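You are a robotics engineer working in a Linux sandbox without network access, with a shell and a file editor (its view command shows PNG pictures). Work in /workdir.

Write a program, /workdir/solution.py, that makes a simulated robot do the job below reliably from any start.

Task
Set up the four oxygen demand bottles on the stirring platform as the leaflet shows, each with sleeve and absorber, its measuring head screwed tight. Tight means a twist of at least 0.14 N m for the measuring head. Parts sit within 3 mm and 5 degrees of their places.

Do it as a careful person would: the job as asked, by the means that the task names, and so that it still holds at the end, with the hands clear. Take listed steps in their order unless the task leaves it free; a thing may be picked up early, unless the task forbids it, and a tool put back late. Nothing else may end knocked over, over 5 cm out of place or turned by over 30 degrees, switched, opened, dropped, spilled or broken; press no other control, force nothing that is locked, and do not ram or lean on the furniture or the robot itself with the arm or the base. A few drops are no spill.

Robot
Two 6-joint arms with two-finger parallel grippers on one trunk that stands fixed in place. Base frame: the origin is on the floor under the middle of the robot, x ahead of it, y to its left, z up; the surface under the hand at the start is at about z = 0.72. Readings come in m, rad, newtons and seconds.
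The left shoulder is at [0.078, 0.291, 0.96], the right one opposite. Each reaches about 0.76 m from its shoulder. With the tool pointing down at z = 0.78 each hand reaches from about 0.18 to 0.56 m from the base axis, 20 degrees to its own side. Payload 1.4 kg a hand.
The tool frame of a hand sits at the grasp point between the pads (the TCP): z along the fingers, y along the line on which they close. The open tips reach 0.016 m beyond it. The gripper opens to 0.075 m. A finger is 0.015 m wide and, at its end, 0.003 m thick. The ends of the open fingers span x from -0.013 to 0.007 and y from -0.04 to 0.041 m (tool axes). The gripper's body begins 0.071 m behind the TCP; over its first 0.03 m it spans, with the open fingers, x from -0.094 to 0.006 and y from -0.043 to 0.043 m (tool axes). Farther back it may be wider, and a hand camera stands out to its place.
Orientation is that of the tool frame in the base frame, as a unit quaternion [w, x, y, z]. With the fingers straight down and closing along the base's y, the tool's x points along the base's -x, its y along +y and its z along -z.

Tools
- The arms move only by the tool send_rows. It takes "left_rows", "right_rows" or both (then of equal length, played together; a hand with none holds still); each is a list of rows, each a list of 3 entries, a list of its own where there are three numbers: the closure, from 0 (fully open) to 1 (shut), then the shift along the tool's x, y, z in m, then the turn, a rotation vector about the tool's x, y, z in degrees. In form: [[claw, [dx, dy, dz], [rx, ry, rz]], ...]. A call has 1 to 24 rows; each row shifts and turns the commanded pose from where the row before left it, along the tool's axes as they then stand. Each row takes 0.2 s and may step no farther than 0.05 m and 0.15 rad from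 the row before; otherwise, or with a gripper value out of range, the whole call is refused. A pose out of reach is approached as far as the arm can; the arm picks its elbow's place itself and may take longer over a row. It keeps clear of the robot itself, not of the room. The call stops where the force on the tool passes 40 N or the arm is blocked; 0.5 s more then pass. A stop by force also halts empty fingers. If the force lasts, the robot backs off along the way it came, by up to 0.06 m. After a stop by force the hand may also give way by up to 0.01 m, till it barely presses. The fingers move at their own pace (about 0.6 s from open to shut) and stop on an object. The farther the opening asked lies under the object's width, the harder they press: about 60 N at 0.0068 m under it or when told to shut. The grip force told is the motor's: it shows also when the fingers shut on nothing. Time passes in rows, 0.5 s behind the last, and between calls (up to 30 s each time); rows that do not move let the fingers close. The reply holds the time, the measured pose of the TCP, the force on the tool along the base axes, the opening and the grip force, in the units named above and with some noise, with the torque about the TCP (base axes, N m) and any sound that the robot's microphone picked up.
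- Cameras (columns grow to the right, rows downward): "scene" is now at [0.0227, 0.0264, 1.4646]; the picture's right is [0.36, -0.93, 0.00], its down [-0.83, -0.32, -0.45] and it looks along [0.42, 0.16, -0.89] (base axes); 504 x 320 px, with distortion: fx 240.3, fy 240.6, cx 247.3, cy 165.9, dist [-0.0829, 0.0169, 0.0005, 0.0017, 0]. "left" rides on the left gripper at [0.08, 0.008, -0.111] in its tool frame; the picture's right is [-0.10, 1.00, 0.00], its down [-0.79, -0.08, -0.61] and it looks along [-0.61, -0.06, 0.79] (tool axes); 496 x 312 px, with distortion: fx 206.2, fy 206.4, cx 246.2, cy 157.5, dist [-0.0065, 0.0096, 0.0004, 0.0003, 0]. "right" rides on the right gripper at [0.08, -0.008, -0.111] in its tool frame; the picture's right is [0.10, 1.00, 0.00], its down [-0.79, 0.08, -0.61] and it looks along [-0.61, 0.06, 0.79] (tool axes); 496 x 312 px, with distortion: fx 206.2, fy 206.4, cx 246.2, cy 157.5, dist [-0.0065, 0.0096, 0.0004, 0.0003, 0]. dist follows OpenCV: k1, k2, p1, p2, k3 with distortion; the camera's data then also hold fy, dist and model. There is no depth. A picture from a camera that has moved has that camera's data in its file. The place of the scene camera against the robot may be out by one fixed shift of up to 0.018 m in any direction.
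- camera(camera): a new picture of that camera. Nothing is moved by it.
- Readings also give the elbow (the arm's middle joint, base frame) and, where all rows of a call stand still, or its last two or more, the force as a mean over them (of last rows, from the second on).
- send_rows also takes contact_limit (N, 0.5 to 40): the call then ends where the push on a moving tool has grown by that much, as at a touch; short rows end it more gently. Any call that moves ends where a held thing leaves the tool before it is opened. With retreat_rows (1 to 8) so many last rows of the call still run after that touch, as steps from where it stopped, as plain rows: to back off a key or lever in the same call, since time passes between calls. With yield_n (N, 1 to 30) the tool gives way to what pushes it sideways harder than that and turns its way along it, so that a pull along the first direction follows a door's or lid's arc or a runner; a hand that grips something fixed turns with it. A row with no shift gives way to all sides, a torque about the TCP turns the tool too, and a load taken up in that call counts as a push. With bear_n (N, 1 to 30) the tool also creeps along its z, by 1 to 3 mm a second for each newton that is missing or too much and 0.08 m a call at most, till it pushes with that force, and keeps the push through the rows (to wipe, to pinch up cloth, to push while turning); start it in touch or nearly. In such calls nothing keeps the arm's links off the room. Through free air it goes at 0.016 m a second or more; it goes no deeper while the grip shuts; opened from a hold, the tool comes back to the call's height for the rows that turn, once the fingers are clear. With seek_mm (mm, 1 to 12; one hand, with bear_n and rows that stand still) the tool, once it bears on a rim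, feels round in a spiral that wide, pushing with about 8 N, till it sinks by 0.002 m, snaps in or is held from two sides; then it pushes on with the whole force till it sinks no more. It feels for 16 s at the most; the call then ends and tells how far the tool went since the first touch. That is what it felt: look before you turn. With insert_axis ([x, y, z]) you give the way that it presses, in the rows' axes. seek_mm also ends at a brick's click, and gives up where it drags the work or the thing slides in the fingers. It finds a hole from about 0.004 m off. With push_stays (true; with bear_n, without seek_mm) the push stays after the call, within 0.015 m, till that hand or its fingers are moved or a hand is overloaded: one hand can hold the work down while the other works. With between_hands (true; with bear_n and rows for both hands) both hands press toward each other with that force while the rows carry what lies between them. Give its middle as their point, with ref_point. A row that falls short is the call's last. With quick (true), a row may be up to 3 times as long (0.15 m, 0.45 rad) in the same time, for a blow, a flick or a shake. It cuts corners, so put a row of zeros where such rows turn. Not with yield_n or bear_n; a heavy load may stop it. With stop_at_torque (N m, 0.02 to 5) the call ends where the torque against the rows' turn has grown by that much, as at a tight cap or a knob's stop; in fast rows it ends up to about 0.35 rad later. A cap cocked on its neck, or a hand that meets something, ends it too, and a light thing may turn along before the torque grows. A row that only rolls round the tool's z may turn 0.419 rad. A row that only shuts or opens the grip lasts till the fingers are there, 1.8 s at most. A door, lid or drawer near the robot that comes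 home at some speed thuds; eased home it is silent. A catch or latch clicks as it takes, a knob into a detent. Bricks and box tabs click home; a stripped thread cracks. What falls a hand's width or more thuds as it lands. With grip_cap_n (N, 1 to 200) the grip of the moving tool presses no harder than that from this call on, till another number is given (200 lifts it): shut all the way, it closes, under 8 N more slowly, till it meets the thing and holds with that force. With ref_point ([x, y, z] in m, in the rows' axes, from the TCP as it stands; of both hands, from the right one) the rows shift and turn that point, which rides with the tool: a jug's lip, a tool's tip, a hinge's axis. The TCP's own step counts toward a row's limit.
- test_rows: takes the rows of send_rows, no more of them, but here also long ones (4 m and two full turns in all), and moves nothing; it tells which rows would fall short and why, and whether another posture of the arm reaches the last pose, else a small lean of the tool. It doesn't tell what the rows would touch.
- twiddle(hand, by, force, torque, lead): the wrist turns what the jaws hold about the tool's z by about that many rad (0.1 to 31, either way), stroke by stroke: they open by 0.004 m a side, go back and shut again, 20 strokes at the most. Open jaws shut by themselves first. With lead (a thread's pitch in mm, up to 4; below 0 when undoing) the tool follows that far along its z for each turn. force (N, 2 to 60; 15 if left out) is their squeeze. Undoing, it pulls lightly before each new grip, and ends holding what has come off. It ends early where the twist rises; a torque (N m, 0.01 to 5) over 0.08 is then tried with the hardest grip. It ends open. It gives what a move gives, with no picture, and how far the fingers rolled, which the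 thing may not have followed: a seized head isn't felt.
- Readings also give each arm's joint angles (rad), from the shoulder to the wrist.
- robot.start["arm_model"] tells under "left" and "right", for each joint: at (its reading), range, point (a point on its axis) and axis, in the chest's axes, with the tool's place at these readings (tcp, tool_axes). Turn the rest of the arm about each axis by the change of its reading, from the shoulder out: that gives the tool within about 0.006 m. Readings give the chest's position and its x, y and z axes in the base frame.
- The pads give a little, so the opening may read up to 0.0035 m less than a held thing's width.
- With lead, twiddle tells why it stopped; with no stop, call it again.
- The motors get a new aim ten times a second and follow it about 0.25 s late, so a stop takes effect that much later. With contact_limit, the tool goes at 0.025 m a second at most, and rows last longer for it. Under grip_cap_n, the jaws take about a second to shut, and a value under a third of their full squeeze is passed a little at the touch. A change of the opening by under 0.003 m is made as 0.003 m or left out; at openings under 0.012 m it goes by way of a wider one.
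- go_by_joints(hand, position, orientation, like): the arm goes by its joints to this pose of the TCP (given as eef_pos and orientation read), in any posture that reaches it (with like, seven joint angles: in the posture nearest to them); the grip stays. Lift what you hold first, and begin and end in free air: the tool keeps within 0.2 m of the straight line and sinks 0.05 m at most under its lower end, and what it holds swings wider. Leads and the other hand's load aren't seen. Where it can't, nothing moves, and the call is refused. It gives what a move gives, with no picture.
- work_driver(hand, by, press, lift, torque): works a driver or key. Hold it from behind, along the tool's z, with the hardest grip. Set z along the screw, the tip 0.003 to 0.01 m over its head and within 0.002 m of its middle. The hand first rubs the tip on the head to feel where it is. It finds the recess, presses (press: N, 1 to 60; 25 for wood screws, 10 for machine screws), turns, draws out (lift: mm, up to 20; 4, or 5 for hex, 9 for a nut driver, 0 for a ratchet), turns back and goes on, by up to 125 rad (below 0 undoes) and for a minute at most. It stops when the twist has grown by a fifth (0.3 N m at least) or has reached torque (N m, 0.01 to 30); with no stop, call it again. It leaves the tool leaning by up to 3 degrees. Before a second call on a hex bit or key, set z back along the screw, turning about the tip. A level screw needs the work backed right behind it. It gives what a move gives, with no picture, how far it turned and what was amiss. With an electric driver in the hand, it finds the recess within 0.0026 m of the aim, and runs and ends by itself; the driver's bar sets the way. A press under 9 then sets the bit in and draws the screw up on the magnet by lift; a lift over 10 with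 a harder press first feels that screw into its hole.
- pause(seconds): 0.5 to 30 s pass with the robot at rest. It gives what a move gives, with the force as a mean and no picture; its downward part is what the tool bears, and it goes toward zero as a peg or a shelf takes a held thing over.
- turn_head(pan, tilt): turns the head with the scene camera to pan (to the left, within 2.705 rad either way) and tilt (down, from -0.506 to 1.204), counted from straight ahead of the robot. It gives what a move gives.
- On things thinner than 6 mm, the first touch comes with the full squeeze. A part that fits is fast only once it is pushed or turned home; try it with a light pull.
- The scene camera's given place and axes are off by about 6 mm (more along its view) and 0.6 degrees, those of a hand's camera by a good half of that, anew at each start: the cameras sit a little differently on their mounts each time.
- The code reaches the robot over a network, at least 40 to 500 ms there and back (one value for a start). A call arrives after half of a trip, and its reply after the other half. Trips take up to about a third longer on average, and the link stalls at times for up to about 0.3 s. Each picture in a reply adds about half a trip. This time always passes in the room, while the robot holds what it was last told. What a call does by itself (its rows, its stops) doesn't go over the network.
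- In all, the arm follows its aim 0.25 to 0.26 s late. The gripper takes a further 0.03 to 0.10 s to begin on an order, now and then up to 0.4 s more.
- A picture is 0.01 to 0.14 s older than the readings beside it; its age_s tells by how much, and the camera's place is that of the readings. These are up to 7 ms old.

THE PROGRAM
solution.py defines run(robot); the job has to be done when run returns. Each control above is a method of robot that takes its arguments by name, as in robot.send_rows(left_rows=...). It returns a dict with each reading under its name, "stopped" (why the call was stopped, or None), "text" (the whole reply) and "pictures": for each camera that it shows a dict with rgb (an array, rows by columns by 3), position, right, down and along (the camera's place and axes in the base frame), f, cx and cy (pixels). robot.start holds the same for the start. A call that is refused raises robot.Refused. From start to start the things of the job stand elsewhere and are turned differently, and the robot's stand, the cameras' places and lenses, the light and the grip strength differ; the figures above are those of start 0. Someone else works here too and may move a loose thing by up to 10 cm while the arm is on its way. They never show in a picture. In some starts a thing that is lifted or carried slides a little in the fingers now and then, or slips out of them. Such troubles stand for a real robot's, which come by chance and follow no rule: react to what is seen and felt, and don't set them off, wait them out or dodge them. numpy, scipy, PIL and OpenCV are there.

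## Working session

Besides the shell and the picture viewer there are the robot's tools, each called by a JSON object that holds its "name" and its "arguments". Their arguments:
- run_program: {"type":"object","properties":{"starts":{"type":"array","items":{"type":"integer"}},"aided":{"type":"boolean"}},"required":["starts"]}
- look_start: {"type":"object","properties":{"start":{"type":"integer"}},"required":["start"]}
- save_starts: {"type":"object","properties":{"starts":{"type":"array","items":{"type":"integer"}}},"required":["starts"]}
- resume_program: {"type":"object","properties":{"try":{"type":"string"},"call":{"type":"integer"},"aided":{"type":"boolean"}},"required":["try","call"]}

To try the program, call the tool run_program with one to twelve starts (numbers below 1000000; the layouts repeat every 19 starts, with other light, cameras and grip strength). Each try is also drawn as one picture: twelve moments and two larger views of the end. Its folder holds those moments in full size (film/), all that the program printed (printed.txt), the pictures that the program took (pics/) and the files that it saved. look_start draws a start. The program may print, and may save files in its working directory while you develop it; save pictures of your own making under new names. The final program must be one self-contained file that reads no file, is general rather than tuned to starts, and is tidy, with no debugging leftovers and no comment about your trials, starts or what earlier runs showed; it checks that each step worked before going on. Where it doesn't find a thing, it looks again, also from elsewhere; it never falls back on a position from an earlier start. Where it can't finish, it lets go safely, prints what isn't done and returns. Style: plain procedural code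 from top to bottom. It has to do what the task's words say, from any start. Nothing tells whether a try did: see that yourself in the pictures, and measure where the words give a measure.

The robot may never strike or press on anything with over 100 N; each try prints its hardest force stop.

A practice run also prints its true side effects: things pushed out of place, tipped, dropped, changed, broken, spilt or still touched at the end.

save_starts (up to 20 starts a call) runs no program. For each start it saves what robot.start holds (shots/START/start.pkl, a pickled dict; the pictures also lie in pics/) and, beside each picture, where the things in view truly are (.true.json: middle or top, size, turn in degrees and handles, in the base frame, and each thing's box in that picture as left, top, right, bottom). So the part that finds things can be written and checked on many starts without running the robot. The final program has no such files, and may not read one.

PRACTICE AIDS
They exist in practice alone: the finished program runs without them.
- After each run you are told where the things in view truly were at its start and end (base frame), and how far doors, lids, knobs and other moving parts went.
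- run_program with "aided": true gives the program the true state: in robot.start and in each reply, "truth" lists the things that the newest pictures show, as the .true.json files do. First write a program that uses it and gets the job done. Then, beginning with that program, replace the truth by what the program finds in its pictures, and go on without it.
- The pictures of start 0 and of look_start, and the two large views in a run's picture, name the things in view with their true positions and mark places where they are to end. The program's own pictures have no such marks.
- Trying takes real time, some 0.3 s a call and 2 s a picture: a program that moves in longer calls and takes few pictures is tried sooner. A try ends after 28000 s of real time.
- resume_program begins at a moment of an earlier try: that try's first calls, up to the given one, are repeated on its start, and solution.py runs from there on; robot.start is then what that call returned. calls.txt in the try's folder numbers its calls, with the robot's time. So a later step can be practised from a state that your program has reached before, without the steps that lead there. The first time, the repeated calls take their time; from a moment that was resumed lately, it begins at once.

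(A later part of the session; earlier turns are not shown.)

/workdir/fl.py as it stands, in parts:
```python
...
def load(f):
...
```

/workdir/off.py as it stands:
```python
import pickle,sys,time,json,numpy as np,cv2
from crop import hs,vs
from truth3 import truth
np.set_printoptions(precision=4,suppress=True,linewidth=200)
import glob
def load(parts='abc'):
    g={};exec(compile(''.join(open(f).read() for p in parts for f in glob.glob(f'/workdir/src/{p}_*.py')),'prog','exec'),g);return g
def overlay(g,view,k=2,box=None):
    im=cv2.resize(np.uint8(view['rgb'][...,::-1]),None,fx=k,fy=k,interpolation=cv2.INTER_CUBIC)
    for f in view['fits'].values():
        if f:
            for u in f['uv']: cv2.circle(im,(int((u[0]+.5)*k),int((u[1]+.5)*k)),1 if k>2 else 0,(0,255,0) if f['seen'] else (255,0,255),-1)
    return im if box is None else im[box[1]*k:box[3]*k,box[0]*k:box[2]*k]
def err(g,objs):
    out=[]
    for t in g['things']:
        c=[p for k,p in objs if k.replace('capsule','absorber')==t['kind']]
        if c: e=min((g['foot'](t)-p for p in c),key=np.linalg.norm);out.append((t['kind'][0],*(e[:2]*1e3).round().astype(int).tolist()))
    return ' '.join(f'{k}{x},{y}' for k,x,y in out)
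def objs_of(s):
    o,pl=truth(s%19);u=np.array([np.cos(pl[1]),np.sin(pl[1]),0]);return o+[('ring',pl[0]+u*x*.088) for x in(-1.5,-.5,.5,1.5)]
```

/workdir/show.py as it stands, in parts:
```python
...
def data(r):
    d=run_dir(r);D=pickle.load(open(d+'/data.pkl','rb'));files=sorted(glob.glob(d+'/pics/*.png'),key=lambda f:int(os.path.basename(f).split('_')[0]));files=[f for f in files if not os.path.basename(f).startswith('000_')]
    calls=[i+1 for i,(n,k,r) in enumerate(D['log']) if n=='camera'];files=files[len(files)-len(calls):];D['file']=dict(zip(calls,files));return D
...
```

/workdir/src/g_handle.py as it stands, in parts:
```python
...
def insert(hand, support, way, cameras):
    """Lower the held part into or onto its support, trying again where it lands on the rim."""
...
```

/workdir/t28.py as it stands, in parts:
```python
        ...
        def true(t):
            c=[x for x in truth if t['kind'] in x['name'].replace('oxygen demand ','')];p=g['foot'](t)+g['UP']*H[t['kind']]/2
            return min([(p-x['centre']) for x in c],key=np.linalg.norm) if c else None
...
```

```bash
cd /workdir; cat src/c_vision.py | sed -n 1,330p
```

```text
# ---------------------------------------------------------------- pictures

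def picture_axes(picture):
    left, _, right = np.linalg.svd(np.array([picture['right'], picture['down'], picture['along']]).T)
    return left @ right


def camera_frame(view):
    """The true place and axes of the camera at a fresh or kept view, and their slopes."""
    if 'at' in view:
        errors = belief['mean'][view['at']]
        return (view['pose'][0] + errors[:3], rotation(errors[3:]) @ view['pose'][1],
                np.eye(len(belief['mean']))[view['at']])
    point, axes, slopes = hand_frame(view['camera'])
    place, turn = arms[view['camera']]['mount']
    return point + axes @ place, axes @ turn, carried(slopes, axes @ place)


def keep(view):
    """Let the filter go on refining the pose from which a hand's picture was taken."""
    at = new_unknowns(np.zeros(6), np.zeros(6))
    eye, axes, slopes = camera_frame(view)
    restate(at, np.zeros(6), np.zeros(6), slopes)
    view.update(at=at, pose=(eye, axes))
    return view


def project(view, points):
    """Pixels of points that are given in the camera's own axes."""
    depth = np.maximum(points[..., 2], 1e-3)
    x, y = points[..., 0] / depth, points[..., 1] / depth
    k1, k2, p1, p2, k3 = view['dist']
    r2 = np.minimum(x * x + y * y, 3.0)
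    gain = 1 + r2 * (k1 + r2 * (k2 + r2 * k3))
    u = view['f'] * (x * gain + 2 * p1 * x * y + p2 * (r2 + 2 * x * x)) + view['cx']
    v = view['fy'] * (y * gain + p1 * (r2 + 2 * y * y) + 2 * p2 * x * y) + view['cy']
    return np.clip(np.stack([u, v], -1), -3000, 3000)


def pixels(view, points):
    return project(view, (points - view['eye']) @ view['axes'])


def sample(image, uv):
    """The image between its pixels; zero outside it."""
    flat = uv.reshape(-1, 2).astype(np.float32)
    padded = np.pad(flat, ((0, 256 - len(flat) % 256), (0, 0))).reshape(-1, 256, 2)
    values = cv2.remap(image, padded, None, cv2.INTER_LINEAR)
    return values.reshape(padded.size // 2, -1)[:len(flat)].reshape(uv.shape[:-1] + image.shape[2:])


def blank_out(mask, uv):
    cv2.fillConvexPoly(mask, cv2.convexHull(np.round(uv).reshape(-1, 2).astype(np.int32)), 0)


def free_of_fingers(view):
    """A mask of the pixels in which a camera isn't looking at its own hand."""
    mask = np.ones(view['rgb'].shape[:2], np.float32)
    if view['camera'] in SIDE:
        place, axes = arms[view['camera']]['mount']
        pad = np.array([0, arms[view['camera']]['opening'] / 2, 0])
        finger = np.vstack([[[-0.06, 0.025, -0.085], [0.0067, 0.025, -0.075],
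                             [0.0067, 0.025, -0.052]], FINGER, [[-0.07, 0, -0.075]]]) + pad
        rail = np.array([[0.007, 0.058, -0.062], [0.007, -0.058, -0.062], [0, -0.058, -0.13],
                         [0, 0.058, -0.13]])
        for shape in (finger, finger * [1, -1, 1], rail):
            uv = project(view, (shape - place) @ axes)
            cv2.fillPoly(mask, [np.round(uv).astype(np.int32)], 0)
    mask[:3] = mask[-3:] = mask[:, :3] = mask[:, -3:] = 0
    return cv2.erode(mask, np.ones((5, 5)))


def colour_maps(view):
    """For each kind, how much each pixel looks like it, counted from the grey of the bench."""
    logs = np.log(cv2.GaussianBlur(view['rgb'], (0, 0), 0.7) + 4)
    light, red = logs.mean(2), logs[..., 0] - logs[..., 1]
    grey = (view['free'] > 0) & (light >= np.percentile(light[view['free'] > 0], 35))
    red -= np.median(red[grey])
    small = np.uint8(np.clip(light[::4, ::4] * 45, 0, 255))
    around = cv2.resize(cv2.medianBlur(small, 21), light.shape[::-1]) / np.float32(45)
    thin = light - cv2.morphologyEx(light, cv2.MORPH_OPEN, np.ones((15, 15)))
    teal = ramp(red, -0.1, -0.3)
    shade = light - np.median(light[grey])
    return {'ring': (ramp(thin, 0.1, 0.35) - teal + 1) / 2,
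            'head': ramp(light - around, 0.03, 0.25) * (1 - teal),
            'sleeve': ramp(red, 0.4, 0.75), 'bottle': ramp(red, 0.05, 0.22) * ramp(shade, -0.15, -0.5),
            'collar': ramp(shade, -0.45, -0.9) * ramp(np.abs(red), 0.3, 0.15),
            'absorber': ramp(light - around, 0.0, 0.2) * ramp(thin, 0.05, 0.25) * (1 - teal)}


def new_view(camera, picture):
    view = dict(picture, camera=camera, rgb=picture['rgb'].astype(np.float32), fits={})
    if camera == 'scene':
        view.update(at=belief['scene'], pose=(view['position'], picture_axes(view)))
    view['free'] = free_of_fingers(view)
    view['maps'] = colour_maps(view)
    view['eye'], view['axes'], _ = camera_frame(view)
    return view


def find_edges(view, uv, normals, is_stripe, reach):
    """Offset and strength of the colour edge or dark stripe nearest each pixel along its normal."""
    steps = np.arange(-reach - 2, reach + 2.1, 0.5)
    line = uv[:, None] + steps[:, None] * normals[:, None]
    tangents = normals[:, None, ::-1] * [0.8, -0.8]
    colours = sum(sample(view['rgb'], line + k * tangents) for k in (-1, 0, 1)) / 3
    change = colours[:, 3:-1] - colours[:, 1:-3]
    change = np.linalg.norm(change[:, :-2] + 2 * change[:, 1:-1] + change[:, 2:], axis=-1) / 4
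    dip = (np.minimum(colours[:, :-6], colours[:, 6:]) + colours[:, :-6] + colours[:, 6:]) / 3
    change[is_stripe] = np.maximum(dip - colours[:, 3:-3], 0).sum(-1)[is_stripe] * 0.6
    before, peak, after, steps = change[:, :-2], change[:, 1:-1], change[:, 2:], steps[4:-4]
    merit = ((peak >= before) & (peak > after)) * np.sqrt(peak) * np.exp(-(steps / reach) ** 2 / 2)
    best = np.arange(len(uv)), merit.argmax(1)
    bow = np.minimum(before - 2 * peak + after, -1e-6)[best]
    offsets = steps[best[1]] + np.clip(0.25 * (before - after)[best] / bow, -0.5, 0.5)
    return offsets, peak[best] * (merit[best] > 0)


def fit_edges(view, shape, slopes, prior, x, blur=0.5):
    """Refine the numbers x, which move a shape's pixels by their slopes, till these lie on edges."""
    across = np.einsum('ni,nik->nk', shape['normals'], slopes)
    for reach in blur + np.array([2.5, 1.5, 1.0]):
        offsets, strength = find_edges(view, shape['uv'] + slopes @ x, shape['normals'],
                                       shape['stripe'], round(2 * reach) / 2)
        found = offsets + across @ x
        for _ in range(3):
            support = ramp(strength, 2, 12) / (1 + ((found - across @ x) / (0.4 * reach)) ** 2)
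            weights = support / blur ** 2 * min(1, 40 / len(support))
            information, pull = across.T @ (across * weights[:, None]), across.T @ (weights * found)
            x = np.linalg.solve(information + np.linalg.inv(prior), pull)
    return x, information, pull, support.mean()


def locate_mount(hand, views):
    """Find from the outline of the open fingers where the hand's camera truly sits."""
    place, axes = arms[hand]['mount']
    spots = np.r_[np.linspace(0.1, 2.95, 36), 3.5, np.linspace(4.3, 6.6, 24)]
    edge = np.stack([np.interp(spots, range(len(FINGER)), c) for c in FINGER.T], 1)
    edge[:, 1] += arms[hand]['opening'] / 2
    run_on = edge + 1e-4 * unit(np.diff(FINGER, axis=0))[spots.astype(int)]
    edge, run_on = [np.vstack([points, points * [1, -1, 1]]) - place for points in (edge, run_on)]
    normals = unit(project(views[0], run_on @ axes) - project(views[0], edge @ axes))[:, ::-1]
    normals *= np.repeat([[-1, 1], [1, -1]], len(spots), 0)
    shifts = np.array(list(itertools.product(np.arange(-0.012, 0.0121, 0.0015), repeat=3)))
    tried = project(views[0], (edge - shifts[:, None]) @ axes)
    contrast = 0
    for view in views:
        light = cv2.GaussianBlur(np.log(view['rgb'].mean(2) + 20), (0, 0), 1)
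        step = sample(light, tried + 2 * normals) - sample(light, tried - 2 * normals)
        contrast += np.clip(step, -0.5, 0.5).mean(1)
    shift = shifts[contrast.argmax()]
    uv = project(views[0], (edge - shift) @ axes)
    slopes = np.stack([project(views[0], (edge - shift - d) @ axes) - uv
                       for d in 1e-5 * np.eye(3)], -1) / 1e-5
    shape = {'uv': uv, 'normals': normals, 'stripe': np.zeros(len(uv), bool)}
    fits = [fit_edges(view, shape, slopes, 0.002 ** 2 * np.eye(3), np.zeros(3)) for view in views]
    shift = shift + np.linalg.solve(sum(fit[1] for fit in fits), sum(fit[2] for fit in fits))
    arms[hand]['mount'] = place + shift, axes


# ---------------------------------------------------------------- outlines

def behind(profile, points, eye):
    """Which points a round body hides from the eye; all are given in the body's own axes."""
    start, run = profile[:-1], np.diff(profile, axis=0)
    nr, nz = run[:, 1], -run[:, 0]
    plane = nr * start[:, 0] + nz * start[:, 1]
    rays = eye - points
    e, f = plane - nz * points[:, 2:], -nz * rays[:, 2:]
    a = nr ** 2 * (rays[:, :2] ** 2).sum(1, keepdims=True) - f * f
    b = nr ** 2 * (rays[:, :2] * points[:, :2]).sum(1, keepdims=True) - e * f
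    c = nr ** 2 * (points[:, :2] ** 2).sum(1, keepdims=True) - e * e
    root = np.sqrt(np.maximum(b * b - a * c, 0)) * (nr != 0)
    t = (np.stack([root, -root]) - b) / np.where(a == 0, 1e-30, a)
    r = np.hypot(points[:, :1] + t * rays[:, :1], points[:, 1:2] + t * rays[:, 1:2])
    z = points[:, 2:] + t * rays[:, 2:]
    share = ((r - start[:, 0]) * run[:, 0] + (z - start[:, 1]) * run[:, 1]) / (run ** 2).sum(1)
    met = np.abs(nr * r + nz * z - plane) < 1e-5 * np.hypot(nr, nz)
    return (met & (t > 1e-4) & (t < 1) & (share >= 0) & (share <= 1)).any((0, 2))


def contour(kind, eye, spacing):
    """Points, tangents and normals along a round body's flanks (0), rims (1) and stripes (2)."""
    profile = PROFILE[kind]
    run = np.diff(profile, axis=0)
    facing = unit(run[:, ::-1] * [1, -1])
    away, toward = np.hypot(eye[0], eye[1]), np.arctan2(eye[1], eye[0])
    rows = []
    for i, (r, z) in enumerate(profile[:-1]):
        cos = (r - facing[i, 1] * (eye[2] - z) / max(facing[i, 0], 1e-6)) / away
        if facing[i, 0] > 0.05 and abs(cos) < 1:
            count = max(1, round(np.hypot(*run[i]) * away / np.hypot(away, eye[2] - z) / spacing))
            rows += [[*(profile[i] + run[i] * (k + 0.5) / count), sign * np.arccos(cos), *facing[i], 0]
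                     for k in range(count) for sign in (-1, 1)]
        if i and r:
            angles = np.linspace(0, 2 * np.pi, max(12, int(2 * np.pi * r / spacing)), endpoint=False)
            below, above = [(away * np.cos(angles) - r) * n[0] + (eye[2] - z) * n[1] > 0
                            for n in facing[i - 1:i + 1]]
            convex = run[i - 1] @ facing[i] > 0
            shown = (below != above) & convex | below & above & (i in CREASES.get(kind, []))
            normal = unit(facing[i - 1] + facing[i])
            rows += [[r, z, angle, *normal, 1] for angle in angles[shown]]
    rows += [[RADIUS[kind], z, angle, 1, 0, 2] for z in STRIPES.get(kind, []) for angle in (-0.6, 0, 0.6)
             if spacing < 0.0033 * away / np.hypot(away, eye[2] - z)]
    r, z, angle, nr, nz, style = np.array(rows).T[..., None]
    out = heading(toward + angle[:, 0])
    points, normals = out * r + UP * z, out * nr + UP * nz
    tangents = np.where(style, np.cross(UP, out), UP * nr - out * nz)
    seen = ~behind(profile, points + 1e-4 * normals, eye)
    return points[seen], tangents[seen], normals[seen], style[seen, 0] == 2


def body_frame(thing):
    """Foot and axes of a thing as it looks; a held sleeve is squeezed flat."""
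    place, axes, _ = thing_frame(thing)
    if thing['hand'] and thing['kind'] == 'sleeve':
        axes = axes * [1, np.clip(arms[thing['hand']]['opening'] / 0.0302, 0.4, 1), 1]
    return place, axes


def hidden_by_robot(view, points):
    """Which points lie behind the robot's chest or behind an arm other than the camera's own."""
    eye = view['eye']
    rays = points - eye
    share = (CHEST[6] - eye[2]) / np.minimum(rays[..., 2], -1e-6)
    level = eye + rays * share[..., None]
    hidden = (share > 0) & (share < 1) & (np.abs(level[..., :2]) < CHEST[3:5]).all(-1)
    for centres, radii in view['balls']:
        along = unit(rays) @ (centres - eye).T
        aside = ((centres - eye) ** 2).sum(1) - along ** 2
        nearer = (along > 0) & (along < np.linalg.norm(rays, axis=-1, keepdims=True) + radii)
        hidden |= (nearer & (aside < (radii + 0.002) ** 2)).any(-1)
    return hidden


def outline(view, thing, spacing=2.5):
    """The part of a thing's outline that should show in the view: points, pixels, their normals."""
    place, axes = body_frame(thing)
    kind, eye = 'collar' if axes[2, 2] < -0.9 else thing['kind'], view['eye']
    middle = (place + axes[:, 2] * HEIGHT[kind] / 2 - eye) @ view['axes']
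    if middle[2] < 0.04 or np.abs(middle[:2]).max() > 1.5 * middle[2]:
        return None
    scale = view['f'] / middle[2]
    *vectors, stripe = contour(kind, np.linalg.solve(axes, eye - place), spacing / scale)
    points, tangents, normals = vectors[0] @ axes.T + place, vectors[1] @ axes.T, vectors[2] @ axes.T
    uv = pixels(view, points)
    across = unit(pixels(view, points + 1e-4 * tangents) - uv)[:, ::-1] * [1, -1]
    across[((pixels(view, points + 1e-4 * normals) - uv) * across).sum(1) < 0] *= -1
    seen = (sample(view['free'], uv) > 0.99) & ~hidden_by_robot(view, points)
    if kind == 'absorber' and not thing['hand'] and upright(axes[:, 2]):
        seen &= points[:, 2] > TABLE + 0.028
    for other, (origin, frame) in view['bodies']:
        aside = np.cross(unit(place - eye), origin - eye)
        if other is not thing and np.linalg.norm(aside) < 0.16:
            local = (np.vstack([points, eye]) - origin) @ np.linalg.inv(frame).T
            seen &= ~behind(PROFILE[other['kind']] * [1.02, 1], local[:-1], local[-1])
    if seen.sum() < 8:
        return None
    return {'kind': kind, 'points': points[seen], 'uv': uv[seen], 'normals': across[seen],
            'stripe': stripe[seen], 'share': seen.mean(), 'scale': scale}


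def align(view):
    """While a camera's pose is still vague, first bring all outlines onto their colours at once."""
    eye, axes, slopes = camera_frame(view)
    spread = slopes @ belief['cov'] @ slopes.T + np.diag([0.002 ** 2] * 3 + [0] * 3)
    if np.trace(spread[3:, 3:]) < 0.02 ** 2:
        return
    shapes = list(filter(None, (outline(view, thing, 6) for thing in things)))
    best = np.zeros((40, 6))
    for blur, scatter, count in ((3, 1.1, 80), (2.5, 0.25, 25), (2, 0.12, 20), (1.5, 0.06, 20)):
        tried = np.repeat(best, count, 0)
        tried += scatter * job['random'].multivariate_normal(np.zeros(6), spread, len(tried))
        turned = Rotation.from_rotvec(tried[:, 3:]).as_matrix() @ axes
        merit = -0.05 * (tried @ np.linalg.inv(spread) * tried).sum(1)
        for shape in shapes:
            colour = cv2.GaussianBlur(view['maps'][shape['kind']], (0, 0), blur)
            uv = project(view, (shape['points'] - eye - tried[:, None, :3]) @ turned)
            step = shape['normals'] * blur * (0.8 if shape['kind'] in ('ring', 'absorber') else 1.5)
            contrast = sample(colour, uv - step) - sample(colour, uv + step)
            merit += (contrast * sample(view['free'], uv + step)).sum(1) / np.sqrt(len(step))
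        best = tried[np.argsort(-merit)[:40]]
    belief['mean'] += belief['cov'] @ slopes.T @ np.linalg.solve(spread, best[0])


def colour_contrast(view, shape, uv):
    """How much more the inside of an outline at these pixels has its kind's colour than the outside."""
    step = shape['normals'] * max(1.3, 8 * SOFTNESS[shape['kind']] * shape['scale'])
    colour = view['maps'][shape['kind']]
    return (sample(colour, uv - step) - sample(colour, uv + step)).mean(-1)


def border_merit(view, shape, uv):
    """How well an outline, put at each of several sets of pixels, lies on edges and on its colour."""
    inner, middle, outer = [sample(view['rgb'], uv + k * shape['normals']) for k in (-1.3, 0, 1.3)]
    dip = np.maximum(np.minimum(inner, outer) - middle, 0).sum(-1) * 2
    edge = np.where(shape['stripe'], dip, np.linalg.norm(inner - outer, axis=-1))
    merit = (edge / (edge + 30) * sample(view['free'], uv + 1.3 * shape['normals'])).mean(-1)
    white = shape['kind'] in ('head', 'absorber')
    return merit + 0.6 * ramp(shape['scale'] * white, 800, 500) * colour_contrast(view, shape, uv)


def best_start(view, shape, flow, spread):
    """The change of pose, within the spread, at which an outline fits best."""
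    root = np.linalg.cholesky(spread)
    _, sizes, modes = np.linalg.svd((flow @ root).reshape(-1, 6) / np.sqrt(len(flow)), False)
    counts = np.minimum(3 * sizes[:3] + [1, 1, 0], [22, 22, 6]).astype(int)
    tried = np.array(list(itertools.product(*[range(-n, n + 1) for n in counts]))) / sizes[:3]
    tried = tried[(tried ** 2).sum(1) < 16]
    starts, some = tried @ modes[:3] @ root.T, slice(None, None, len(flow) // 70 + 1)
    merit = border_merit(view, dict(shape, normals=shape['normals'][some], stripe=shape['stripe'][some]),
                         shape['uv'][some] + np.einsum('nik,sk->sni', flow[some], starts))
    return starts[np.argmax(merit - 0.012 * (tried ** 2).sum(1))]


def fit_score(view, shape, uv, support):
    return support + np.clip(colour_contrast(view, shape, uv), 0, 0.2)


def measure(view, thing):
    """Fit a thing's outline in the view and update the filter; return how well the outline fits."""
    view['eye'], view['axes'], camera_slopes = camera_frame(view)
    shape = outline(view, thing)
    if not shape:
        return None
    points, uv = shape['points'], shape['uv']
    place, _, slopes = thing_frame(thing)
    slopes = slopes - carried(camera_slopes, place - view['eye'])
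    spread = slopes @ belief['cov'] @ slopes.T
    wide = spread + slopes[:, thing['at']] @ looseness(thing) @ slopes[:, thing['at']].T + 1e-10 * np.eye(6)
```

```bash
cd /workdir; cat src/c_vision.py | sed -n 330,660p
```

```text
    wide = spread + slopes[:, thing['at']] @ looseness(thing) @ slopes[:, thing['at']].T + 1e-10 * np.eye(6)
    moves = [np.broadcast_to(axis, points.shape) for axis in np.eye(3)]
    moves += [np.cross(axis, points - place) for axis in np.eye(3)]
    flow = np.stack([pixels(view, points + 1e-5 * move) - uv for move in moves], -1) / 1e-5

    # Besides the pose, the whole outline may be a little shifted, swollen or skewed.
    blur = 0.3 + shape['scale'] * SOFTNESS[thing['kind']]
    flaws = np.dstack([np.broadcast_to(np.eye(2), (len(uv), 2, 2)),
                       shape['normals'] * ~shape['stripe'][:, None],
                       np.kron((uv - uv.mean(0))[:, None], np.eye(2))])
    flaw_cov = np.diag([0.15 + blur / 3] * 2 + [blur] + [0.004] * 4) ** 2
    start = np.r_[best_start(view, shape, flow, wide), np.zeros(7)]
    x, information, pull, support = fit_edges(view, shape, np.dstack([flow, flaws]),
                                              block_diag(wide, flaw_cov), start, max(blur, 0.5))
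    mix = information[:6, 6:] @ np.linalg.inv(information[6:, 6:] + np.linalg.inv(flaw_cov))
    information, pull = information[:6, :6] - mix @ information[6:, :6], pull[:6] - mix @ pull[6:]

    gain = np.linalg.inv(np.eye(6) + information @ spread)
    surprise = pull @ x[:6] - pull @ spread @ gain @ pull
    fit = dict(shape, uv=uv + flow @ x[:6], surprise=surprise)
    fit['score'] = fit_score(view, shape, fit['uv'], support)
    fit['seen'] = fit['score'] > 0.62 and (surprise < 16 or fit['score'] > 0.7 and shape['share'] > 0.5)
    if fit['seen'] and surprise >= 16:
        unsettle(thing)
        gain = np.linalg.inv(np.eye(6) + information @ wide)
    if fit['seen']:
        link = belief['cov'] @ slopes.T
        belief['mean'] += link @ gain @ pull
        belief['cov'] -= link @ gain @ information @ link.T
        belief['cov'] = (belief['cov'] + belief['cov'].T) / 2
    return fit


def digest(view):
    """Update the filter with all that a fresh view shows: first what stands, then what is held."""
    before = belief['mean'].copy(), belief['cov'].copy()
    view['balls'] = [arm_balls(hand, *hand_frame(hand)[:2], arms[hand]['opening'])
                     for hand in SIDE if hand != view['camera']]
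    view['bodies'] = [(thing, body_frame(thing)) for thing in things]
    align(view)
    for thing in sorted(things, key=lambda t: (bool(t['hand']), KINDS.index(t['kind']))):
        view['fits'][id(thing)] = measure(view, thing)
    seen = [fit['seen'] for fit in view['fits'].values() if fit]
    view['trusted'] = sum(seen) >= 0.4 * len(seen)
    if not view['trusted']:
        belief['mean'], belief['cov'] = before
    for thing in things if view['trusted'] else []:
        fit = view['fits'][id(thing)]
        if fit and fit['seen']:
            thing['missed'] = 0
        elif fit and fit['share'] > 0.6 and len(fit['uv']) > 20:
            thing['missed'] += 1
    view['eye'], view['axes'], _ = camera_frame(view)
    return view


def photograph(camera):
    return new_view(camera, job['robot'].camera(camera=camera)['pictures'][camera])


def look(camera):
    return digest(photograph(camera))


def shows(view, thing):
    fit = view['fits'].get(id(thing))
    return bool(view['trusted'] and fit and fit['seen'])


def shown(marks, cameras):
    """Look with each of the cameras; whether any of these things shows in any picture."""
    views = [look(camera) for camera in cameras]
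    return any(shows(view, thing) for view in views for thing in marks)


# ---------------------------------------------------------------- finding things

def stencil(kind, axis):
    """A colour, spots (toward the eye, sideways, along) where a thing has it, and spots beside them."""
    radius, height = RADIUS[kind], HEIGHT[kind]
    circle = heading(np.arange(12) * np.pi / 6)
    if kind == 'ring':
        return kind, circle * 0.033 + UP * height, np.vstack([circle * 0.014, circle[3::6] * 0.044])
    if kind == 'absorber' and upright(axis):
        return kind, circle[::3] * 0.002 + UP * 0.048, circle[2:11] * [0.018, 0.012, 0] + UP * 0.048
    if kind == 'head' and not upright(axis):
        front = heading(np.arange(-3, 4) * np.pi / 6)
        return 'collar', front * 0.0215 + UP * 0.007, np.vstack([
            front[::6] * 0.031 + UP * 0.007, front[1::2] * radius + UP * 0.036, front[2:5] * 0.005 - UP * 0.018])
    levels = np.linspace(0.55 if kind == 'head' else 0.15, 0.9, 4) * height
    widths = {'bottle': [0.017, 0.017, 0.017, 0.007], 'sleeve': [0.005, 0.005, 0.007, 0.008],
              'head': [0.018] * 4, 'absorber': [0.002] * 4}[kind]
    inside = [[w * (k == 0), k * w, z] for z, w in zip(levels, widths) for k in (-1, 0, 1)]
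    outside = [[0, k * (radius + 0.007), z] for z in levels for k in (-1, 1)]
    reach = radius + 0.01 if upright(axis) else 0.0
    outside += [[sign * reach, k * radius / 2, z - sign * (radius + 0.01 - reach)] for k in (-1, 1)
                for sign, z in ((1, 0), (-1, height))]
    return kind, np.array(inside), np.array(outside)


def unexplained(view, known):
    """A mask of the pixels that show neither the robot's own hand nor one of the known things."""
    mask = view['free'].copy()
    circle = heading(np.arange(12) * np.pi / 6)
    for thing in known:
        (place, axes), profile = body_frame(thing), PROFILE[thing['kind']]
        if (place - view['eye']) @ view['axes'][:, 2] > 0.05:
            rims = circle[:, None] * (profile[:, :1] + 0.002) + UP * profile[:, 1:]
            blank_out(mask, pixels(view, place + rims @ axes.T))
    return mask


def likeness(views, kind, spots, frames):
    """How much the views look as if a thing of this kind rested with each frame over each spot."""
    sums = np.zeros((len(frames), 2, 2, len(spots)))
    for view in views:
        mask = unexplained(view, things)
        usable = ~hidden_by_robot(view, spots + UP * HEIGHT[kind] / 2)
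        for frame, totals in zip(frames, sums):
            axis = frame[:, 2]
            feet = resting_feet(kind, spots, axis)[:, None]
            sideways = unit(np.cross(axis, view['eye'] - feet))
            colour, *patterns = stencil(kind, axis)
            for pattern, total in zip(patterns, totals):
                uv = pixels(view, feet + np.cross(sideways, axis) * pattern[:, :1]
                            + sideways * pattern[:, 1:2] + axis * pattern[:, 2:])
                weights = sample(mask, uv) * usable[:, None]
                total += [(weights * sample(view['maps'][colour], uv)).mean(1), weights.mean(1)]
    inside = sums[:, 0, 0] / (sums[:, 0, 1] + 0.15)
    outside = (sums[:, 1, 0] + 0.1) / (sums[:, 1, 1] + 0.15)
    return inside - outside


def add_thing(kind, place, frame):
    """Enter a new thing; its place is as far out as the scene camera's pose is."""
    at = belief['spare'].pop() if belief['spare'] else new_unknowns(np.zeros(5), np.zeros(5))
    eye, _, slopes = camera_frame(job['overview'])
    ray = place - eye
    things.append({'kind': kind, 'at': at, 'missed': 0})
    rest_at(things[-1], place, frame, [0.005, 0.005, 0.0002, 0.001],
            (np.eye(3) - np.outer(ray, UP) / ray[2]) @ carried(slopes, ray)[:3])
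    return things[-1]


def forget(thing):
    """Strike a thing off the map, and whatever sits on it."""
    for other in [other for other in things if other['on'] is thing]:
        forget(other)
    things[:] = [other for other in things if other is not thing]
    belief['spare'].append(thing['at'])


def confirmed(views, thing):
    """Whether most of the views that have a newly found thing in sight show its outline."""
    scores = []
    for view in views:
        shape = outline(view, thing)
        if shape and shape['share'] > 0.5:
            shifts = np.broadcast_to(np.eye(2), (len(shape['uv']), 2, 2))
            shift, _, _, support = fit_edges(view, shape, shifts, 2 * np.eye(2), np.zeros(2))
            scores.append(fit_score(view, shape, shape['uv'] + shift, support))
    return bool(scores) and np.median(scores) > 0.7


def likely_spots(views, kind, cues):
    """The spots within reach near which some view has one of these colours at its height."""
    step = 0.0025 if kind == 'absorber' else 0.005
    x, y = np.meshgrid(np.arange(0.08, 0.86, step), np.arange(-0.6, 0.85, step))
    spots = np.stack([x.ravel(), y.ravel(), np.full(x.size, LEVEL[kind])], 1)
    spots = spots[np.minimum(*[distance(spots, shoulder(hand)) for hand in SIDE]) < 0.79]
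    hint = 0
    for view, (colour, height) in itertools.product(views, cues):
        view['eye'], view['axes'], _ = camera_frame(view)
        near = cv2.dilate(view['maps'][colour] * view['free'], np.ones((21, 21)))
        hint += sample(near, pixels(view, spots + UP * height))
    return spots[hint > 0.6]


def untaken(kind, spots):
    """Which spots neither the leaflet nor a known thing takes up."""
    boxes = obstacles((), False)[len(job['leaflet']):]
    return ((box_gap(spots[:, None], 0.8 * RADIUS[kind], boxes) > 0)
            & (box_gap(spots[:, None], 0.0, job['leaflet']) > -0.005))


def best_foot(views, kind, spots, frame, merit):
    """The merit and the foot with which a thing over one of the spots lies best on the edges."""
    feet = resting_feet(kind, spots, frame[:, 2])
    thing = add_thing(kind, feet[merit.argmax()], frame)
    shifts = feet[:, None] - foot(thing)
    borders = [border_merit(view, shape, pixels(view, shape['points'] + shifts))
               for view in views if (shape := outline(view, thing))]
    forget(thing)
    merit = merit + 2 * sum(borders) / max(len(borders), 1)
    return merit.max(), feet[merit.argmax()]


def detect(views, kind, least):
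    """Add the best candidates for the missing things of a kind, which stand upright."""
    spots = likely_spots(views, kind, [(kind, 0.8 * HEIGHT[kind])])
    for _ in range(20):
        spots = spots[untaken(kind, spots)]
        if len(every(kind)) == 4 or not len(spots):
            return
        merit = likeness(views, kind, spots, [np.eye(3)])[0]
        spots, merit = spots[merit > least / 2], merit[merit > least / 2]
        if kind == 'absorber':
            rivals = np.vstack([spots] + [foot(thing) for thing in loose(kind)])
            in_row = np.abs(distance(spots[:, None], rivals) - 0.042) < 0.003
            backing = (in_row * np.r_[merit, [0.8] * len(loose(kind))]).max(1, initial=0)
            merit = (2 * merit + backing) / 3
        if merit.max(initial=0) < least:
            return
        near = distance(spots, spots[merit.argmax()]) < 2.2 * RADIUS[kind]
        place = best_foot(views, kind, spots[near], np.eye(3), merit[near])[1]
        thing = add_thing(kind, place, np.eye(3))
        if not confirmed(views, thing):
            spots = spots[~near | (distance(spots, place) > 0.03)]
            forget(thing)


def unchanged(spots):
    """Which spots held no part at the start, and are seen from the head to look as they did then."""
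    view, points = job['overview'], spots + UP * 0.015
    change = cv2.GaussianBlur(np.log((view['rgb'] + 10) / (job['first picture'] + 10)), (0, 0), 1.2)
    change = np.maximum(np.abs(change).max(2), 1 - unexplained(view, things))
    calm = np.float32(cv2.dilate(change, np.ones((7, 7))) < 0.1)
    return ((sample(calm, pixels(view, points)) > 0.5) & ~hidden_by_robot(view, points)
            & (distance(spots[:, None], job['homes']).min(1) > 0.03))


def darker_at_foot(view, absorber):
    """Whether an absorber looks darker toward its foot, where its stripes are, than toward its top."""
    place, axis = foot_and_axis(absorber)
    steps = np.arange(0.007, 0.017, 0.0005)
    facing = unit(np.cross(np.cross(axis, view['eye'] - place), axis)) * RADIUS['absorber']
    points = place + facing + np.multiply.outer([steps, HEIGHT['absorber'] - steps], axis)
    return np.less(*sample(view['rgb'], pixels(view, points)).mean((1, 2)))


def trial(views, kind, place, frame):
    """Fit a thing near this pose to all the views, but leave the filter; its score and its pose."""
    thing = add_thing(kind, place, frame)
    before = belief['mean'].copy(), belief['cov'].copy()
    fits = [(view, fit) for view in views if (fit := measure(view, thing)) and fit['share'] > 0.5]
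    place, axis = foot_and_axis(thing)
    if kind == 'absorber' and not upright(axis):
        if sum(darker_at_foot(view, thing) - 0.5 for view, fit in fits if fit['seen']) < 0:
            place, axis = place + axis * HEIGHT[kind], -axis
    belief['mean'], belief['cov'] = before
    forget(thing)
    for view in views:
        view['eye'], view['axes'], _ = camera_frame(view)
    if abs(axis[2]) < 0.9:
        frame = tool(np.arctan2(axis[1], axis[0]), np.arccos(-frame[2, 2]))
    return sum(fit['score'] for _, fit in fits) / (len(fits) + 0.25), place, frame


def best_fit(views, kind, spots):
    """The score, foot and frame with which a thing over these spots, upright or fallen, fits best."""
    frames = [np.eye(3)] + fallen_frames(kind, 10)
    merits = likeness(views, kind, spots, frames)
    options = [(*best_foot(views, kind, spots, frame, merit), frame) for frame, merit in zip(frames, merits)
               if merit.max() > 0.6 * merits.max() or abs(frame[2, 2]) > 0.9]
    trials = []
    for _, place, frame in sorted(options, key=lambda option: -option[0]):
        fresh = all(frame[:, 2] @ other[:, 2] < 0.8 for _, _, other in trials)
        if fresh and len(trials) < 3 or abs(frame[2, 2]) > 0.9:
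            trials.append(trial(views, kind, place, frame))
    return max(trials, key=lambda option: option[0])


def platform():
    """The middle of the row of rings and its heading, which points to the robot's left."""
    places = np.array([foot(ring) for ring in every('ring')])
    along = np.linalg.svd(places - places.mean(0))[2][0]
    return places.mean(0), np.arctan2(along[1], along[0]) % np.pi


def find_leaflet(view):
    """The leaflet that leans back behind the platform, as boxes that the hands must keep out of."""
    middle, angle = platform()
    grid = np.meshgrid(np.arange(0.06, 0.45, 0.008), np.arange(-0.3, 0.3, 0.01), np.arange(-0.4, 0.41, 0.04))
    back, side, turn = [values.ravel() for values in grid]
    places = (middle * [1, 1, 0] + UP * TABLE + np.outer(back, heading(angle - np.pi / 2))
              + np.outer(side, heading(angle)))
    along, away = heading(angle + turn), heading(angle + turn - np.pi / 2)

    def on_sheet(image, spots):
        return sample(image, pixels(view, places[:, None] + along[:, None] * spots[:, :1]
                                    + (UP + 0.58 * away[:, None]) * spots[:, 1:]))

    rim = np.array([(s, z) for s in np.linspace(-1, 1, 7) for z in np.linspace(-1, 1, 7)
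                    if (abs(s) == 1) != (abs(z) == 1)])
    outward, rim = np.trunc(rim), rim * [0.21, 0.1325] + [0, 0.1325]
    paper = cv2.morphologyEx(view['rgb'], cv2.MORPH_CLOSE, np.ones((5, 5)))
    edge = np.linalg.norm(on_sheet(paper, rim - 0.007 * outward) - on_sheet(paper, rim + 0.007 * outward), axis=-1)
    ink = cv2.GaussianBlur(ramp((paper - view['rgb']).mean(2), 10, 40), (0, 0), 3)
    inked = np.minimum(on_sheet(ink, rim - 0.04 * outward), 0.15) / 0.15
    merit = (edge / (edge + 20) + 0.5 * inked).mean(1)
    best = merit.argmax()
    if merit[best] < 0.85:
        return []
    return [[*(places[best] + away[best] * (0.1 + 0.58 * rise / 2))[:2], angle + turn[best], 0.18,
             0.07 - 0.58 * rise / 2, 0.03, TABLE + rise + 0.07] for rise in (0.0, 0.07, 0.14, 0.21)]


def posts(kind, place, axis=UP):
    """The boxes that a part takes up."""
    radius, half = RADIUS[kind], HEIGHT[kind] / 2
    if not upright(axis):
        x, y, z = place + axis * half
        return [[x, y, np.arctan2(axis[1], axis[0]), (half - radius / 2) * np.hypot(*axis[:2]), 0, radius,
                 z + max(radius, -axis[2] * half)]]
    steps = [(0.028, 0.09), (0.022, 0.1), (0.016, 0.125)] if kind == 'bottle' else [(radius, 2 * half)]
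    return [[place[0], place[1], 0, 0, 0, radius, place[2] + top] for radius, top in steps]


def obstacles(clear_at=(), with_robot=True):
    """Boxes for the leaflet, the platform, the robot's body and what stands, but for some places."""
    boxes = job['leaflet'] + (BODY if with_robot else [])
    if len(every('ring')) == 4:
        middle, angle = platform()
        boxes = boxes + [[middle[0], middle[1], angle, 0.185, 0.055, 0.0, LEVEL['ring']]]
    for thing in things:
        if not thing['hand'] and all(distance(foot(thing), place) > 0.02 for place in clear_at):
            boxes = boxes + posts(thing['kind'], foot(thing), thing['frame'][:, 2])
    return boxes
```

```bash
cd /workdir; cat calls.py show.py; grep -n "CARRY\|lower\|TOPPLED\|close_in False" runs/039_start1999/dev.txt | awk -F'#' '{print $2}' | awk '$1>540 && $1<800' | cut -c1-150
```

```text
# calls.py run lo hi kind: readings and the truth of the things of a kind that change
from show import *
D=data(sys.argv[1]);last={}
for i in range(int(sys.argv[2]),int(sys.argv[3])+1):
    n,k,r=D['log'][i-1];t=[(np.round(np.array(x['centre'])*1e3).astype(int).tolist(),x['tilt']) for x in r.get('truth') or [] if sys.argv[4] in x['name']]
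    new=[x for x in t if not any(np.abs(np.subtract(x[0],y[0])).max()<2 and abs(x[1]-y[1])<2 for y in last.get('t',[]))];last['t']=last.get('t',[])+new
    h=sys.argv[5] if len(sys.argv)>5 else 'left'
    if n=='camera':
        if new: print(i,k['camera'],new)
    else: print(i,round(r['time_s']),np.round(np.array(r[h+'_eef_pos'])*1e3).astype(int).tolist(),'o',r[h+'_opening'],'g',r[h+'_grasp_force'],'F',r[h+'_ft_force'],(r['stopped'] or '')[:40],*new)
from off import *
import os
def run_dir(r): return sorted(glob.glob(f'/workdir/runs/{r}*'))[0]
def data(r):
    d=run_dir(r);D=pickle.load(open(d+'/data.pkl','rb'));files=sorted(glob.glob(d+'/pics/*.png'),key=lambda f:int(os.path.basename(f).split('_')[0]));files=[f for f in files if not os.path.basename(f).startswith('000_')]
    calls=[i+1 for i,(n,k,r) in enumerate(D['log']) if n=='camera'];files=files[len(files)-len(calls):];D['file']=dict(zip(calls,files));return D
def pic(D,n,k=2,box=None,dots=True):
    im=cv2.imread(D['file'][n]);im=(255*(im/255.)**.75).astype(np.uint8);im=cv2.resize(im,None,fx=k,fy=k,interpolation=cv2.INTER_CUBIC)
    for name,f in D['fits'].get(n,{}).items() if dots else []:
        c=(0,255,0) if f['seen'] else (255,0,255)
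        for u in f['uv']: cv2.circle(im,(int((u[0]+.5)*k),int((u[1]+.5)*k)),1 if k>2 else 0,c,-1)
        u=f['uv'][f['uv'][:,1].argmin()]*k;cv2.putText(im,f"{name} {f.get('score',0)*100:.0f}",(int(u[0])-25,int(u[1])-4),0,.38,(0,255,255),1)
    if box: im=im[int(box[1]*k):int(box[3]*k),int(box[0]*k):int(box[2]*k)].copy()
    cv2.putText(im,str(n),(3,14),0,.5,(0,0,255),2);return im
if __name__=='__main__':
    a=sys.argv[1:];D=data(a[0]);k=float(os.environ.get('K',1.5));box=eval(os.environ.get('B','None'));c=int(os.environ.get('C',2));ims=[pic(D,int(n),k,box,not os.environ.get('N')) for n in a[1:]]
    cv2.imwrite('/workdir/v/x.png',vs([hs(ims[i:i+c]) for i in range(0,len(ims),c)]))
572 lower True [4.0, -0.6, -2.4]
573 lower True [1.6, -1.9, 0.6]
584 CARRY h5 [ 0.3459 -0.2497  0.72  ] None right [52. 58. 12.] 7.4
631 lower False [3.3, -0.9, 22.6]
636 TOPPLED False head [ 0.  1. -0.] 7.3606712195557975
642 CARRY h5 [ 0.2573 -0.2599  0.7459] None right [-128.   -4.   55.] 4.0
647 close_in False right h5 [3.9, -1.3, 50.1]
647 TOPPLED False head [ 0.  0. -1.] 3.995684492306243
649 CARRY h5 [ 0.2564 -0.26    0.7459] None right [-128.    4.   55.] 5.5
654 close_in False right h5 [-0.4, -2.8, 49.9]
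654 TOPPLED False head [ 0.  0. -1.] 5.4813944758391395
656 CARRY h7 [ 0.538  -0.2151  0.7196] None right [64. 10. -5.] 13.1
681 lower True [-0.3, 0.4, 2.7]
686 TOPPLED True head [ 0.5   0.87 -0.  ] 13.141538225838492
690 CARRY h7 [ 0.3459 -0.324   0.7458] None right [136.  -5. 100.] 5.9
766 lower True [4.3, 0.5, 2.0]
771 TOPPLED True head [ 0.  0. -1.] 5.93607013017105
```

```bash
cd /workdir; cat > t47.py <<'EOF'
from show import *
from scipy.spatial.transform import Rotation
def rows(run,lo,hi,h):
    D=data(run)
    for i in range(lo,hi+1):
        n,k,r=D['log'][i-1]
        if n=='camera': continue
        q=np.array(r[h+'_orientation']);R=Rotation.from_quat(np.roll(q,-1)).as_matrix()
        F=np.array(r[h+'_ft_force']);T=np.array(r[h+'_wrist_torque']);p=np.array(r[h+'_eef_pos'])
        az=np.arctan2(-R[0,1],R[1,1]);tilt=np.arctan2(R[:,2]@[np.cos(az),np.sin(az),0],-R[2,2])
        corners=np.array([[-.094,.043,-.071],[-.094,-.043,-.071]])@R.T+p
        t=[(np.round(np.array(x['centre'])*1e3).astype(int).tolist(),x['tilt']) for x in r.get('truth') or [] if 'head' in x['name'] and np.linalg.norm(np.array(x['centre'])-p)<.06]
        print(i,(p*1e3).round(),'az/tilt',np.degrees([az,tilt]).round(),'F',F,'T',T,'corner',(corners*1e3).round().tolist(),t,r[h+'_opening'])
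rows(sys.argv[1],int(sys.argv[2]),int(sys.argv[3]),sys.argv[4])
EOF
python3 t47.py 039_start1999 600 636 right; python3 - <<'EOF'
import sys;sys.path.insert(0,'/workdir')
from show import *
D=data('039_start1999')
for n,k,r in D['log'][:40]:
    if r.get('truth'):
        for x in r['truth']: print(x['name'],np.round(x['centre'],3),x.get('size'),x.get('yaw'))
        break
EOF
```

```text
600 [ 265. -224.  840.] az/tilt [ 85. -25.] F [-1.2 -2.3  0. ] T [0.07 0.01 0.02] corner [[234.0, -105.0, 866.0], [319.0, -113.0, 863.0]] [([268, -232, 841], 78)] 0.0503
601 [ 253. -223.  791.] az/tilt [ 88. -37.] F [ 0.  -0.5  0.9] T [ 0.03  0.04 -0.02] corner [[214.0, -104.0, 793.0], [300.0, -107.0, 791.0]] [([257, -231, 794], 89)] 0.0503
602 [ 253. -223.  791.] az/tilt [ 88. -37.] F [0.  0.3 0.7] T [ 0.03  0.06 -0.03] corner [[214.0, -104.0, 793.0], [300.0, -107.0, 791.0]] [([257, -231, 794], 89)] 0.0503
603 [ 253. -224.  791.] az/tilt [ 88. -37.] F [-0.4 -0.3  0.8] T [ 0.    0.08 -0.02] corner [[214.0, -105.0, 793.0], [300.0, -107.0, 790.0]] [([257, -232, 794], 89)] 0.0502
604 [ 253. -224.  791.] az/tilt [ 88. -37.] F [-0.9 -0.5  0.4] T [-0.02  0.07  0.  ] corner [[213.0, -105.0, 793.0], [299.0, -107.0, 790.0]] [([257, -232, 794], 89)] 0.0502
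605 [ 253. -222.  756.] az/tilt [ 88. -36.] F [-2.  -2.4  3.7] T [ 0.41 -0.12  0.06] corner [[214.0, -103.0, 759.0], [300.0, -106.0, 756.0]] [([258, -230, 759], 89)] 0.0502
606 [ 254. -223.  757.] az/tilt [ 88. -37.] F [-2.5 -0.6  4.6] T [ 0.63 -0.17  0.13] corner [[215.0, -104.0, 758.0], [301.0, -106.0, 755.0]] [([259, -230, 760], 90)] 0.0502
607 [ 254. -223.  757.] az/tilt [ 88. -37.] F [-1.2  1.2  8.2] T [ 0.91 -0.23  0.21] corner [[215.0, -104.0, 758.0], [301.0, -106.0, 755.0]] [([259, -230, 760], 90)] 0.0502
608 [ 254. -223.  757.] az/tilt [ 88. -37.] F [-2.   1.8  8.5] T [ 0.99 -0.24  0.16] corner [[215.0, -104.0, 758.0], [301.0, -106.0, 755.0]] [([259, -230, 760], 90)] 0.0502
609 [ 254. -223.  757.] az/tilt [ 88. -37.] F [-1.4  1.5  9. ] T [ 1.15 -0.29  0.18] corner [[215.0, -104.0, 758.0], [301.0, -106.0, 755.0]] [([259, -231, 760], 90)] 0.0502
610 [ 254. -224.  756.] az/tilt [ 88. -37.] F [-3.5  1.   9.9] T [ 1.05 -0.39  0.22] corner [[215.0, -105.0, 757.0], [301.0, -107.0, 755.0]] [([259, -231, 760], 90)] 0.0502
611 [ 254. -224.  756.] az/tilt [ 88. -37.] F [-2.8  1.   9.7] T [ 1.09 -0.36  0.18] corner [[215.0, -104.0, 757.0], [301.0, -107.0, 755.0]] [([259, -231, 760], 90)] 0.0502
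612 [ 254. -224.  757.] az/tilt [ 88. -37.] F [-3.8  0.5 10. ] T [ 1.15 -0.4   0.26] corner [[215.0, -105.0, 758.0], [301.0, -107.0, 755.0]] [([259, -231, 760], 90)] 0.0502
613 [ 254. -224.  757.] az/tilt [ 88. -37.] F [-0.9  2.4 10.9] T [ 1.32 -0.38  0.2 ] corner [[215.0, -105.0, 758.0], [301.0, -107.0, 755.0]] [([259, -231, 760], 90)] 0.0502
614 [ 254. -224.  757.] az/tilt [ 88. -37.] F [-0.6  3.7 11.1] T [ 1.46 -0.37  0.19] corner [[215.0, -105.0, 758.0], [301.0, -107.0, 755.0]] [([259, -231, 760], 90)] 0.0502
615 [ 254. -224.  756.] az/tilt [ 88. -37.] F [-2.5  2.2 11.5] T [ 1.45 -0.42  0.25] corner [[215.0, -105.0, 757.0], [301.0, -107.0, 755.0]] [([259, -231, 760], 90)] 0.0502
618 [ 254. -224.  756.] az/tilt [ 88. -37.] F [-0.5  4.1 12.1] T [ 1.42 -0.43  0.15] corner [[215.0, -105.0, 757.0], [300.0, -107.0, 755.0]] [] 0.0502
619 [ 254. -224.  755.] az/tilt [ 88. -37.] F [ 0.   3.2 11.7] T [ 1.52 -0.51  0.08] corner [[214.0, -105.0, 757.0], [300.0, -108.0, 755.0]] [] 0.0502
620 [ 254. -224.  755.] az/tilt [ 88. -37.] F [-1.3  0.9 13.4] T [ 1.51 -0.53  0.07] corner [[214.0, -105.0, 757.0], [300.0, -107.0, 755.0]] [] 0.0502
629 [ 254. -223.  755.] az/tilt [ 88. -37.] F [-2.6 -0.1 22.3] T [ 2.49 -0.83  0.29] corner [[215.0, -104.0, 757.0], [301.0, -106.0, 754.0]] [] 0.0502
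630 [ 255. -224.  756.] az/tilt [ 89. -38.] F [-3.1  1.8 25.9] T [ 2.87 -0.83  0.4 ] corner [[215.0, -105.0, 756.0], [301.0, -107.0, 753.0]] [] 0.0502
631 [ 255. -224.  756.] az/tilt [ 89. -38.] F [-4.4  2.4 29. ] T [ 3.27 -0.96  0.48] corner [[215.0, -105.0, 755.0], [301.0, -107.0, 752.0]] [] 0.0502
632 [ 256. -224.  759.] az/tilt [ 89. -39.] F [-1.   4.  10.7] T [ 1.38 -0.43  0.15] corner [[215.0, -106.0, 758.0], [301.0, -107.0, 754.0]] [] 0.0502
633 [ 253. -228.  761.] az/tilt [ 89. -40.] F [-1.8  1.5 11.2] T [ 1.31 -0.51  0.2 ] corner [[212.0, -109.0, 758.0], [298.0, -111.0, 754.0]] [] 0.0749
634 [ 246. -234.  803.] az/tilt [ 89. -40.] F [-0.3  0.9 -2.9] T [ 0.02 -0.04  0.03] corner [[206.0, -116.0, 801.0], [291.0, -118.0, 793.0]] [] 0.075
stirring platform [0.402 0.016 0.741] [0.37, 0.11, 0.042] -93.0
oxygen demand bottle [0.498 0.282 0.782] [0.056, 0.056, 0.125] 104.0
rubber sleeve [0.36  0.258 0.743] [0.03, 0.029, 0.046] 88.0
absorber capsule [ 0.299 -0.019  0.752] [0.012, 0.012, 0.05] -94.0
oxygen demand bottle [0.579 0.451 0.782] [0.056, 0.056, 0.125] 118.0
rubber sleeve [0.275 0.105 0.743] [0.03, 0.029, 0.046] 81.0
absorber capsule [ 0.296 -0.061  0.752] [0.012, 0.012, 0.05] -94.0
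oxygen demand bottle [0.247 0.349 0.782] [0.056, 0.056, 0.125] -10.0
rubber sleeve [0.315 0.311 0.743] [0.03, 0.029, 0.046] 94.0
absorber capsule [ 0.293 -0.103  0.752] [0.012, 0.012, 0.05] -94.0
oxygen demand bottle [0.428 0.463 0.782] [0.056, 0.056, 0.125] -169.0
rubber sleeve [ 0.206 -0.138  0.743] [0.03, 0.029, 0.046] 103.0
absorber capsule [ 0.29  -0.145  0.752] [0.012, 0.012, 0.05] -94.0
measuring head [ 0.472 -0.32   0.747] [0.052, 0.052, 0.054] 107.0
measuring head [ 0.349 -0.381  0.747] [0.052, 0.052, 0.054] 80.0
measuring head [ 0.541 -0.217  0.747] [0.052, 0.052, 0.054] 146.0
```

```bash
cd /workdir; python3 - <<'EOF'
import json,glob
for f in sorted(glob.glob('shots/*/pics/*scene.true.json'))[:6]:
    d=json.load(open(f))
    d=d if isinstance(d,list) else d.get('things',d)
    print(f,[(x['name'],x.get('centre'),x.get('size'),x.get('yaw')) for x in d if not any(k in x['name'] for k in ('bottle','sleeve','head','capsule'))])
    print('   ',[x['centre'] for x in d if 'capsule' in x['name']])
EOF
for r in 039_start1995 039_start1996 039_start2004; do echo $r; grep -n "lower False\|close_in False" runs/$r/dev.txt | cut -c1-120 | head -12; done
```

```text
shots/0/pics/000_scene.true.json [('stirring platform', [0.564, 0.13, 0.741], [0.37, 0.11, 0.042], -86.0)]
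    [[0.38, 0.062, 0.752], [0.399, 0.025, 0.752], [0.419, -0.012, 0.752], [0.438, -0.049, 0.752]]
shots/1/pics/000_scene.true.json [('stirring platform', [0.452, 0.237, 0.741], [0.37, 0.11, 0.042], -96.0)]
    [[0.324, 0.146, 0.752], [0.324, 0.104, 0.752], [0.323, 0.062, 0.752], [0.323, 0.02, 0.752]]
shots/10/pics/000_scene.true.json [('stirring platform', [0.443, 0.04, 0.741], [0.37, 0.11, 0.042], -92.0)]
    [[0.268, 0.003, 0.752], [0.268, -0.039, 0.752], [0.268, -0.081, 0.752], [0.268, -0.123, 0.752]]
shots/11/pics/000_scene.true.json [('stirring platform', [0.457, 0.049, 0.741], [0.37, 0.11, 0.042], -83.0)]
    [[0.331, -0.1, 0.752], [0.318, -0.14, 0.752], [0.306, -0.18, 0.752], [0.293, -0.22, 0.752]]
shots/12/pics/000_scene.true.json [('stirring platform', [0.486, 0.203, 0.741], [0.37, 0.11, 0.042], -90.0)]
    [[0.279, 0.128, 0.752], [0.28, 0.086, 0.752], [0.28, 0.044, 0.752], [0.281, 0.002, 0.752]]
shots/13/pics/000_scene.true.json [('stirring platform', [0.39, 0.172, 0.741], [0.37, 0.11, 0.042], -95.0)]
    [[0.272, 0.143, 0.752], [0.26, 0.103, 0.752], [0.249, 0.062, 0.752], [0.237, 0.022, 0.752]]
039_start1995
250:#586 close_in False left a19 [-0.4, 1.5, 36.6]
278:#646 close_in False right h6 [-1.7, 1.6, 50.0]
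286:#653 close_in False right h6 [4.2, -2.9, 49.1]
301:#700 lower False [11.6, -10.3, 13.9]
316:#735 lower False [0.9, 1.0, 5.8]
432:#993 close_in False right [] [-3.6, -4.3, 17.6]
039_start1996
314:#696 lower False [3.1, 2.9, 18.9]
324:#712 close_in False right h5 [1.5, -0.9, 48.6]
333:#721 close_in False right h5 [-1.7, -0.7, 49.1]
526:#1106 lower False [2.4, 4.7, 8.7]
653:#1383 lower False [6.5, 8.6, 11.9]
039_start2004
296:#739 close_in False right h1 [-1.8, -2.4, 49.6]
318:#828 lower False [4.1, 2.8, 20.2]
```

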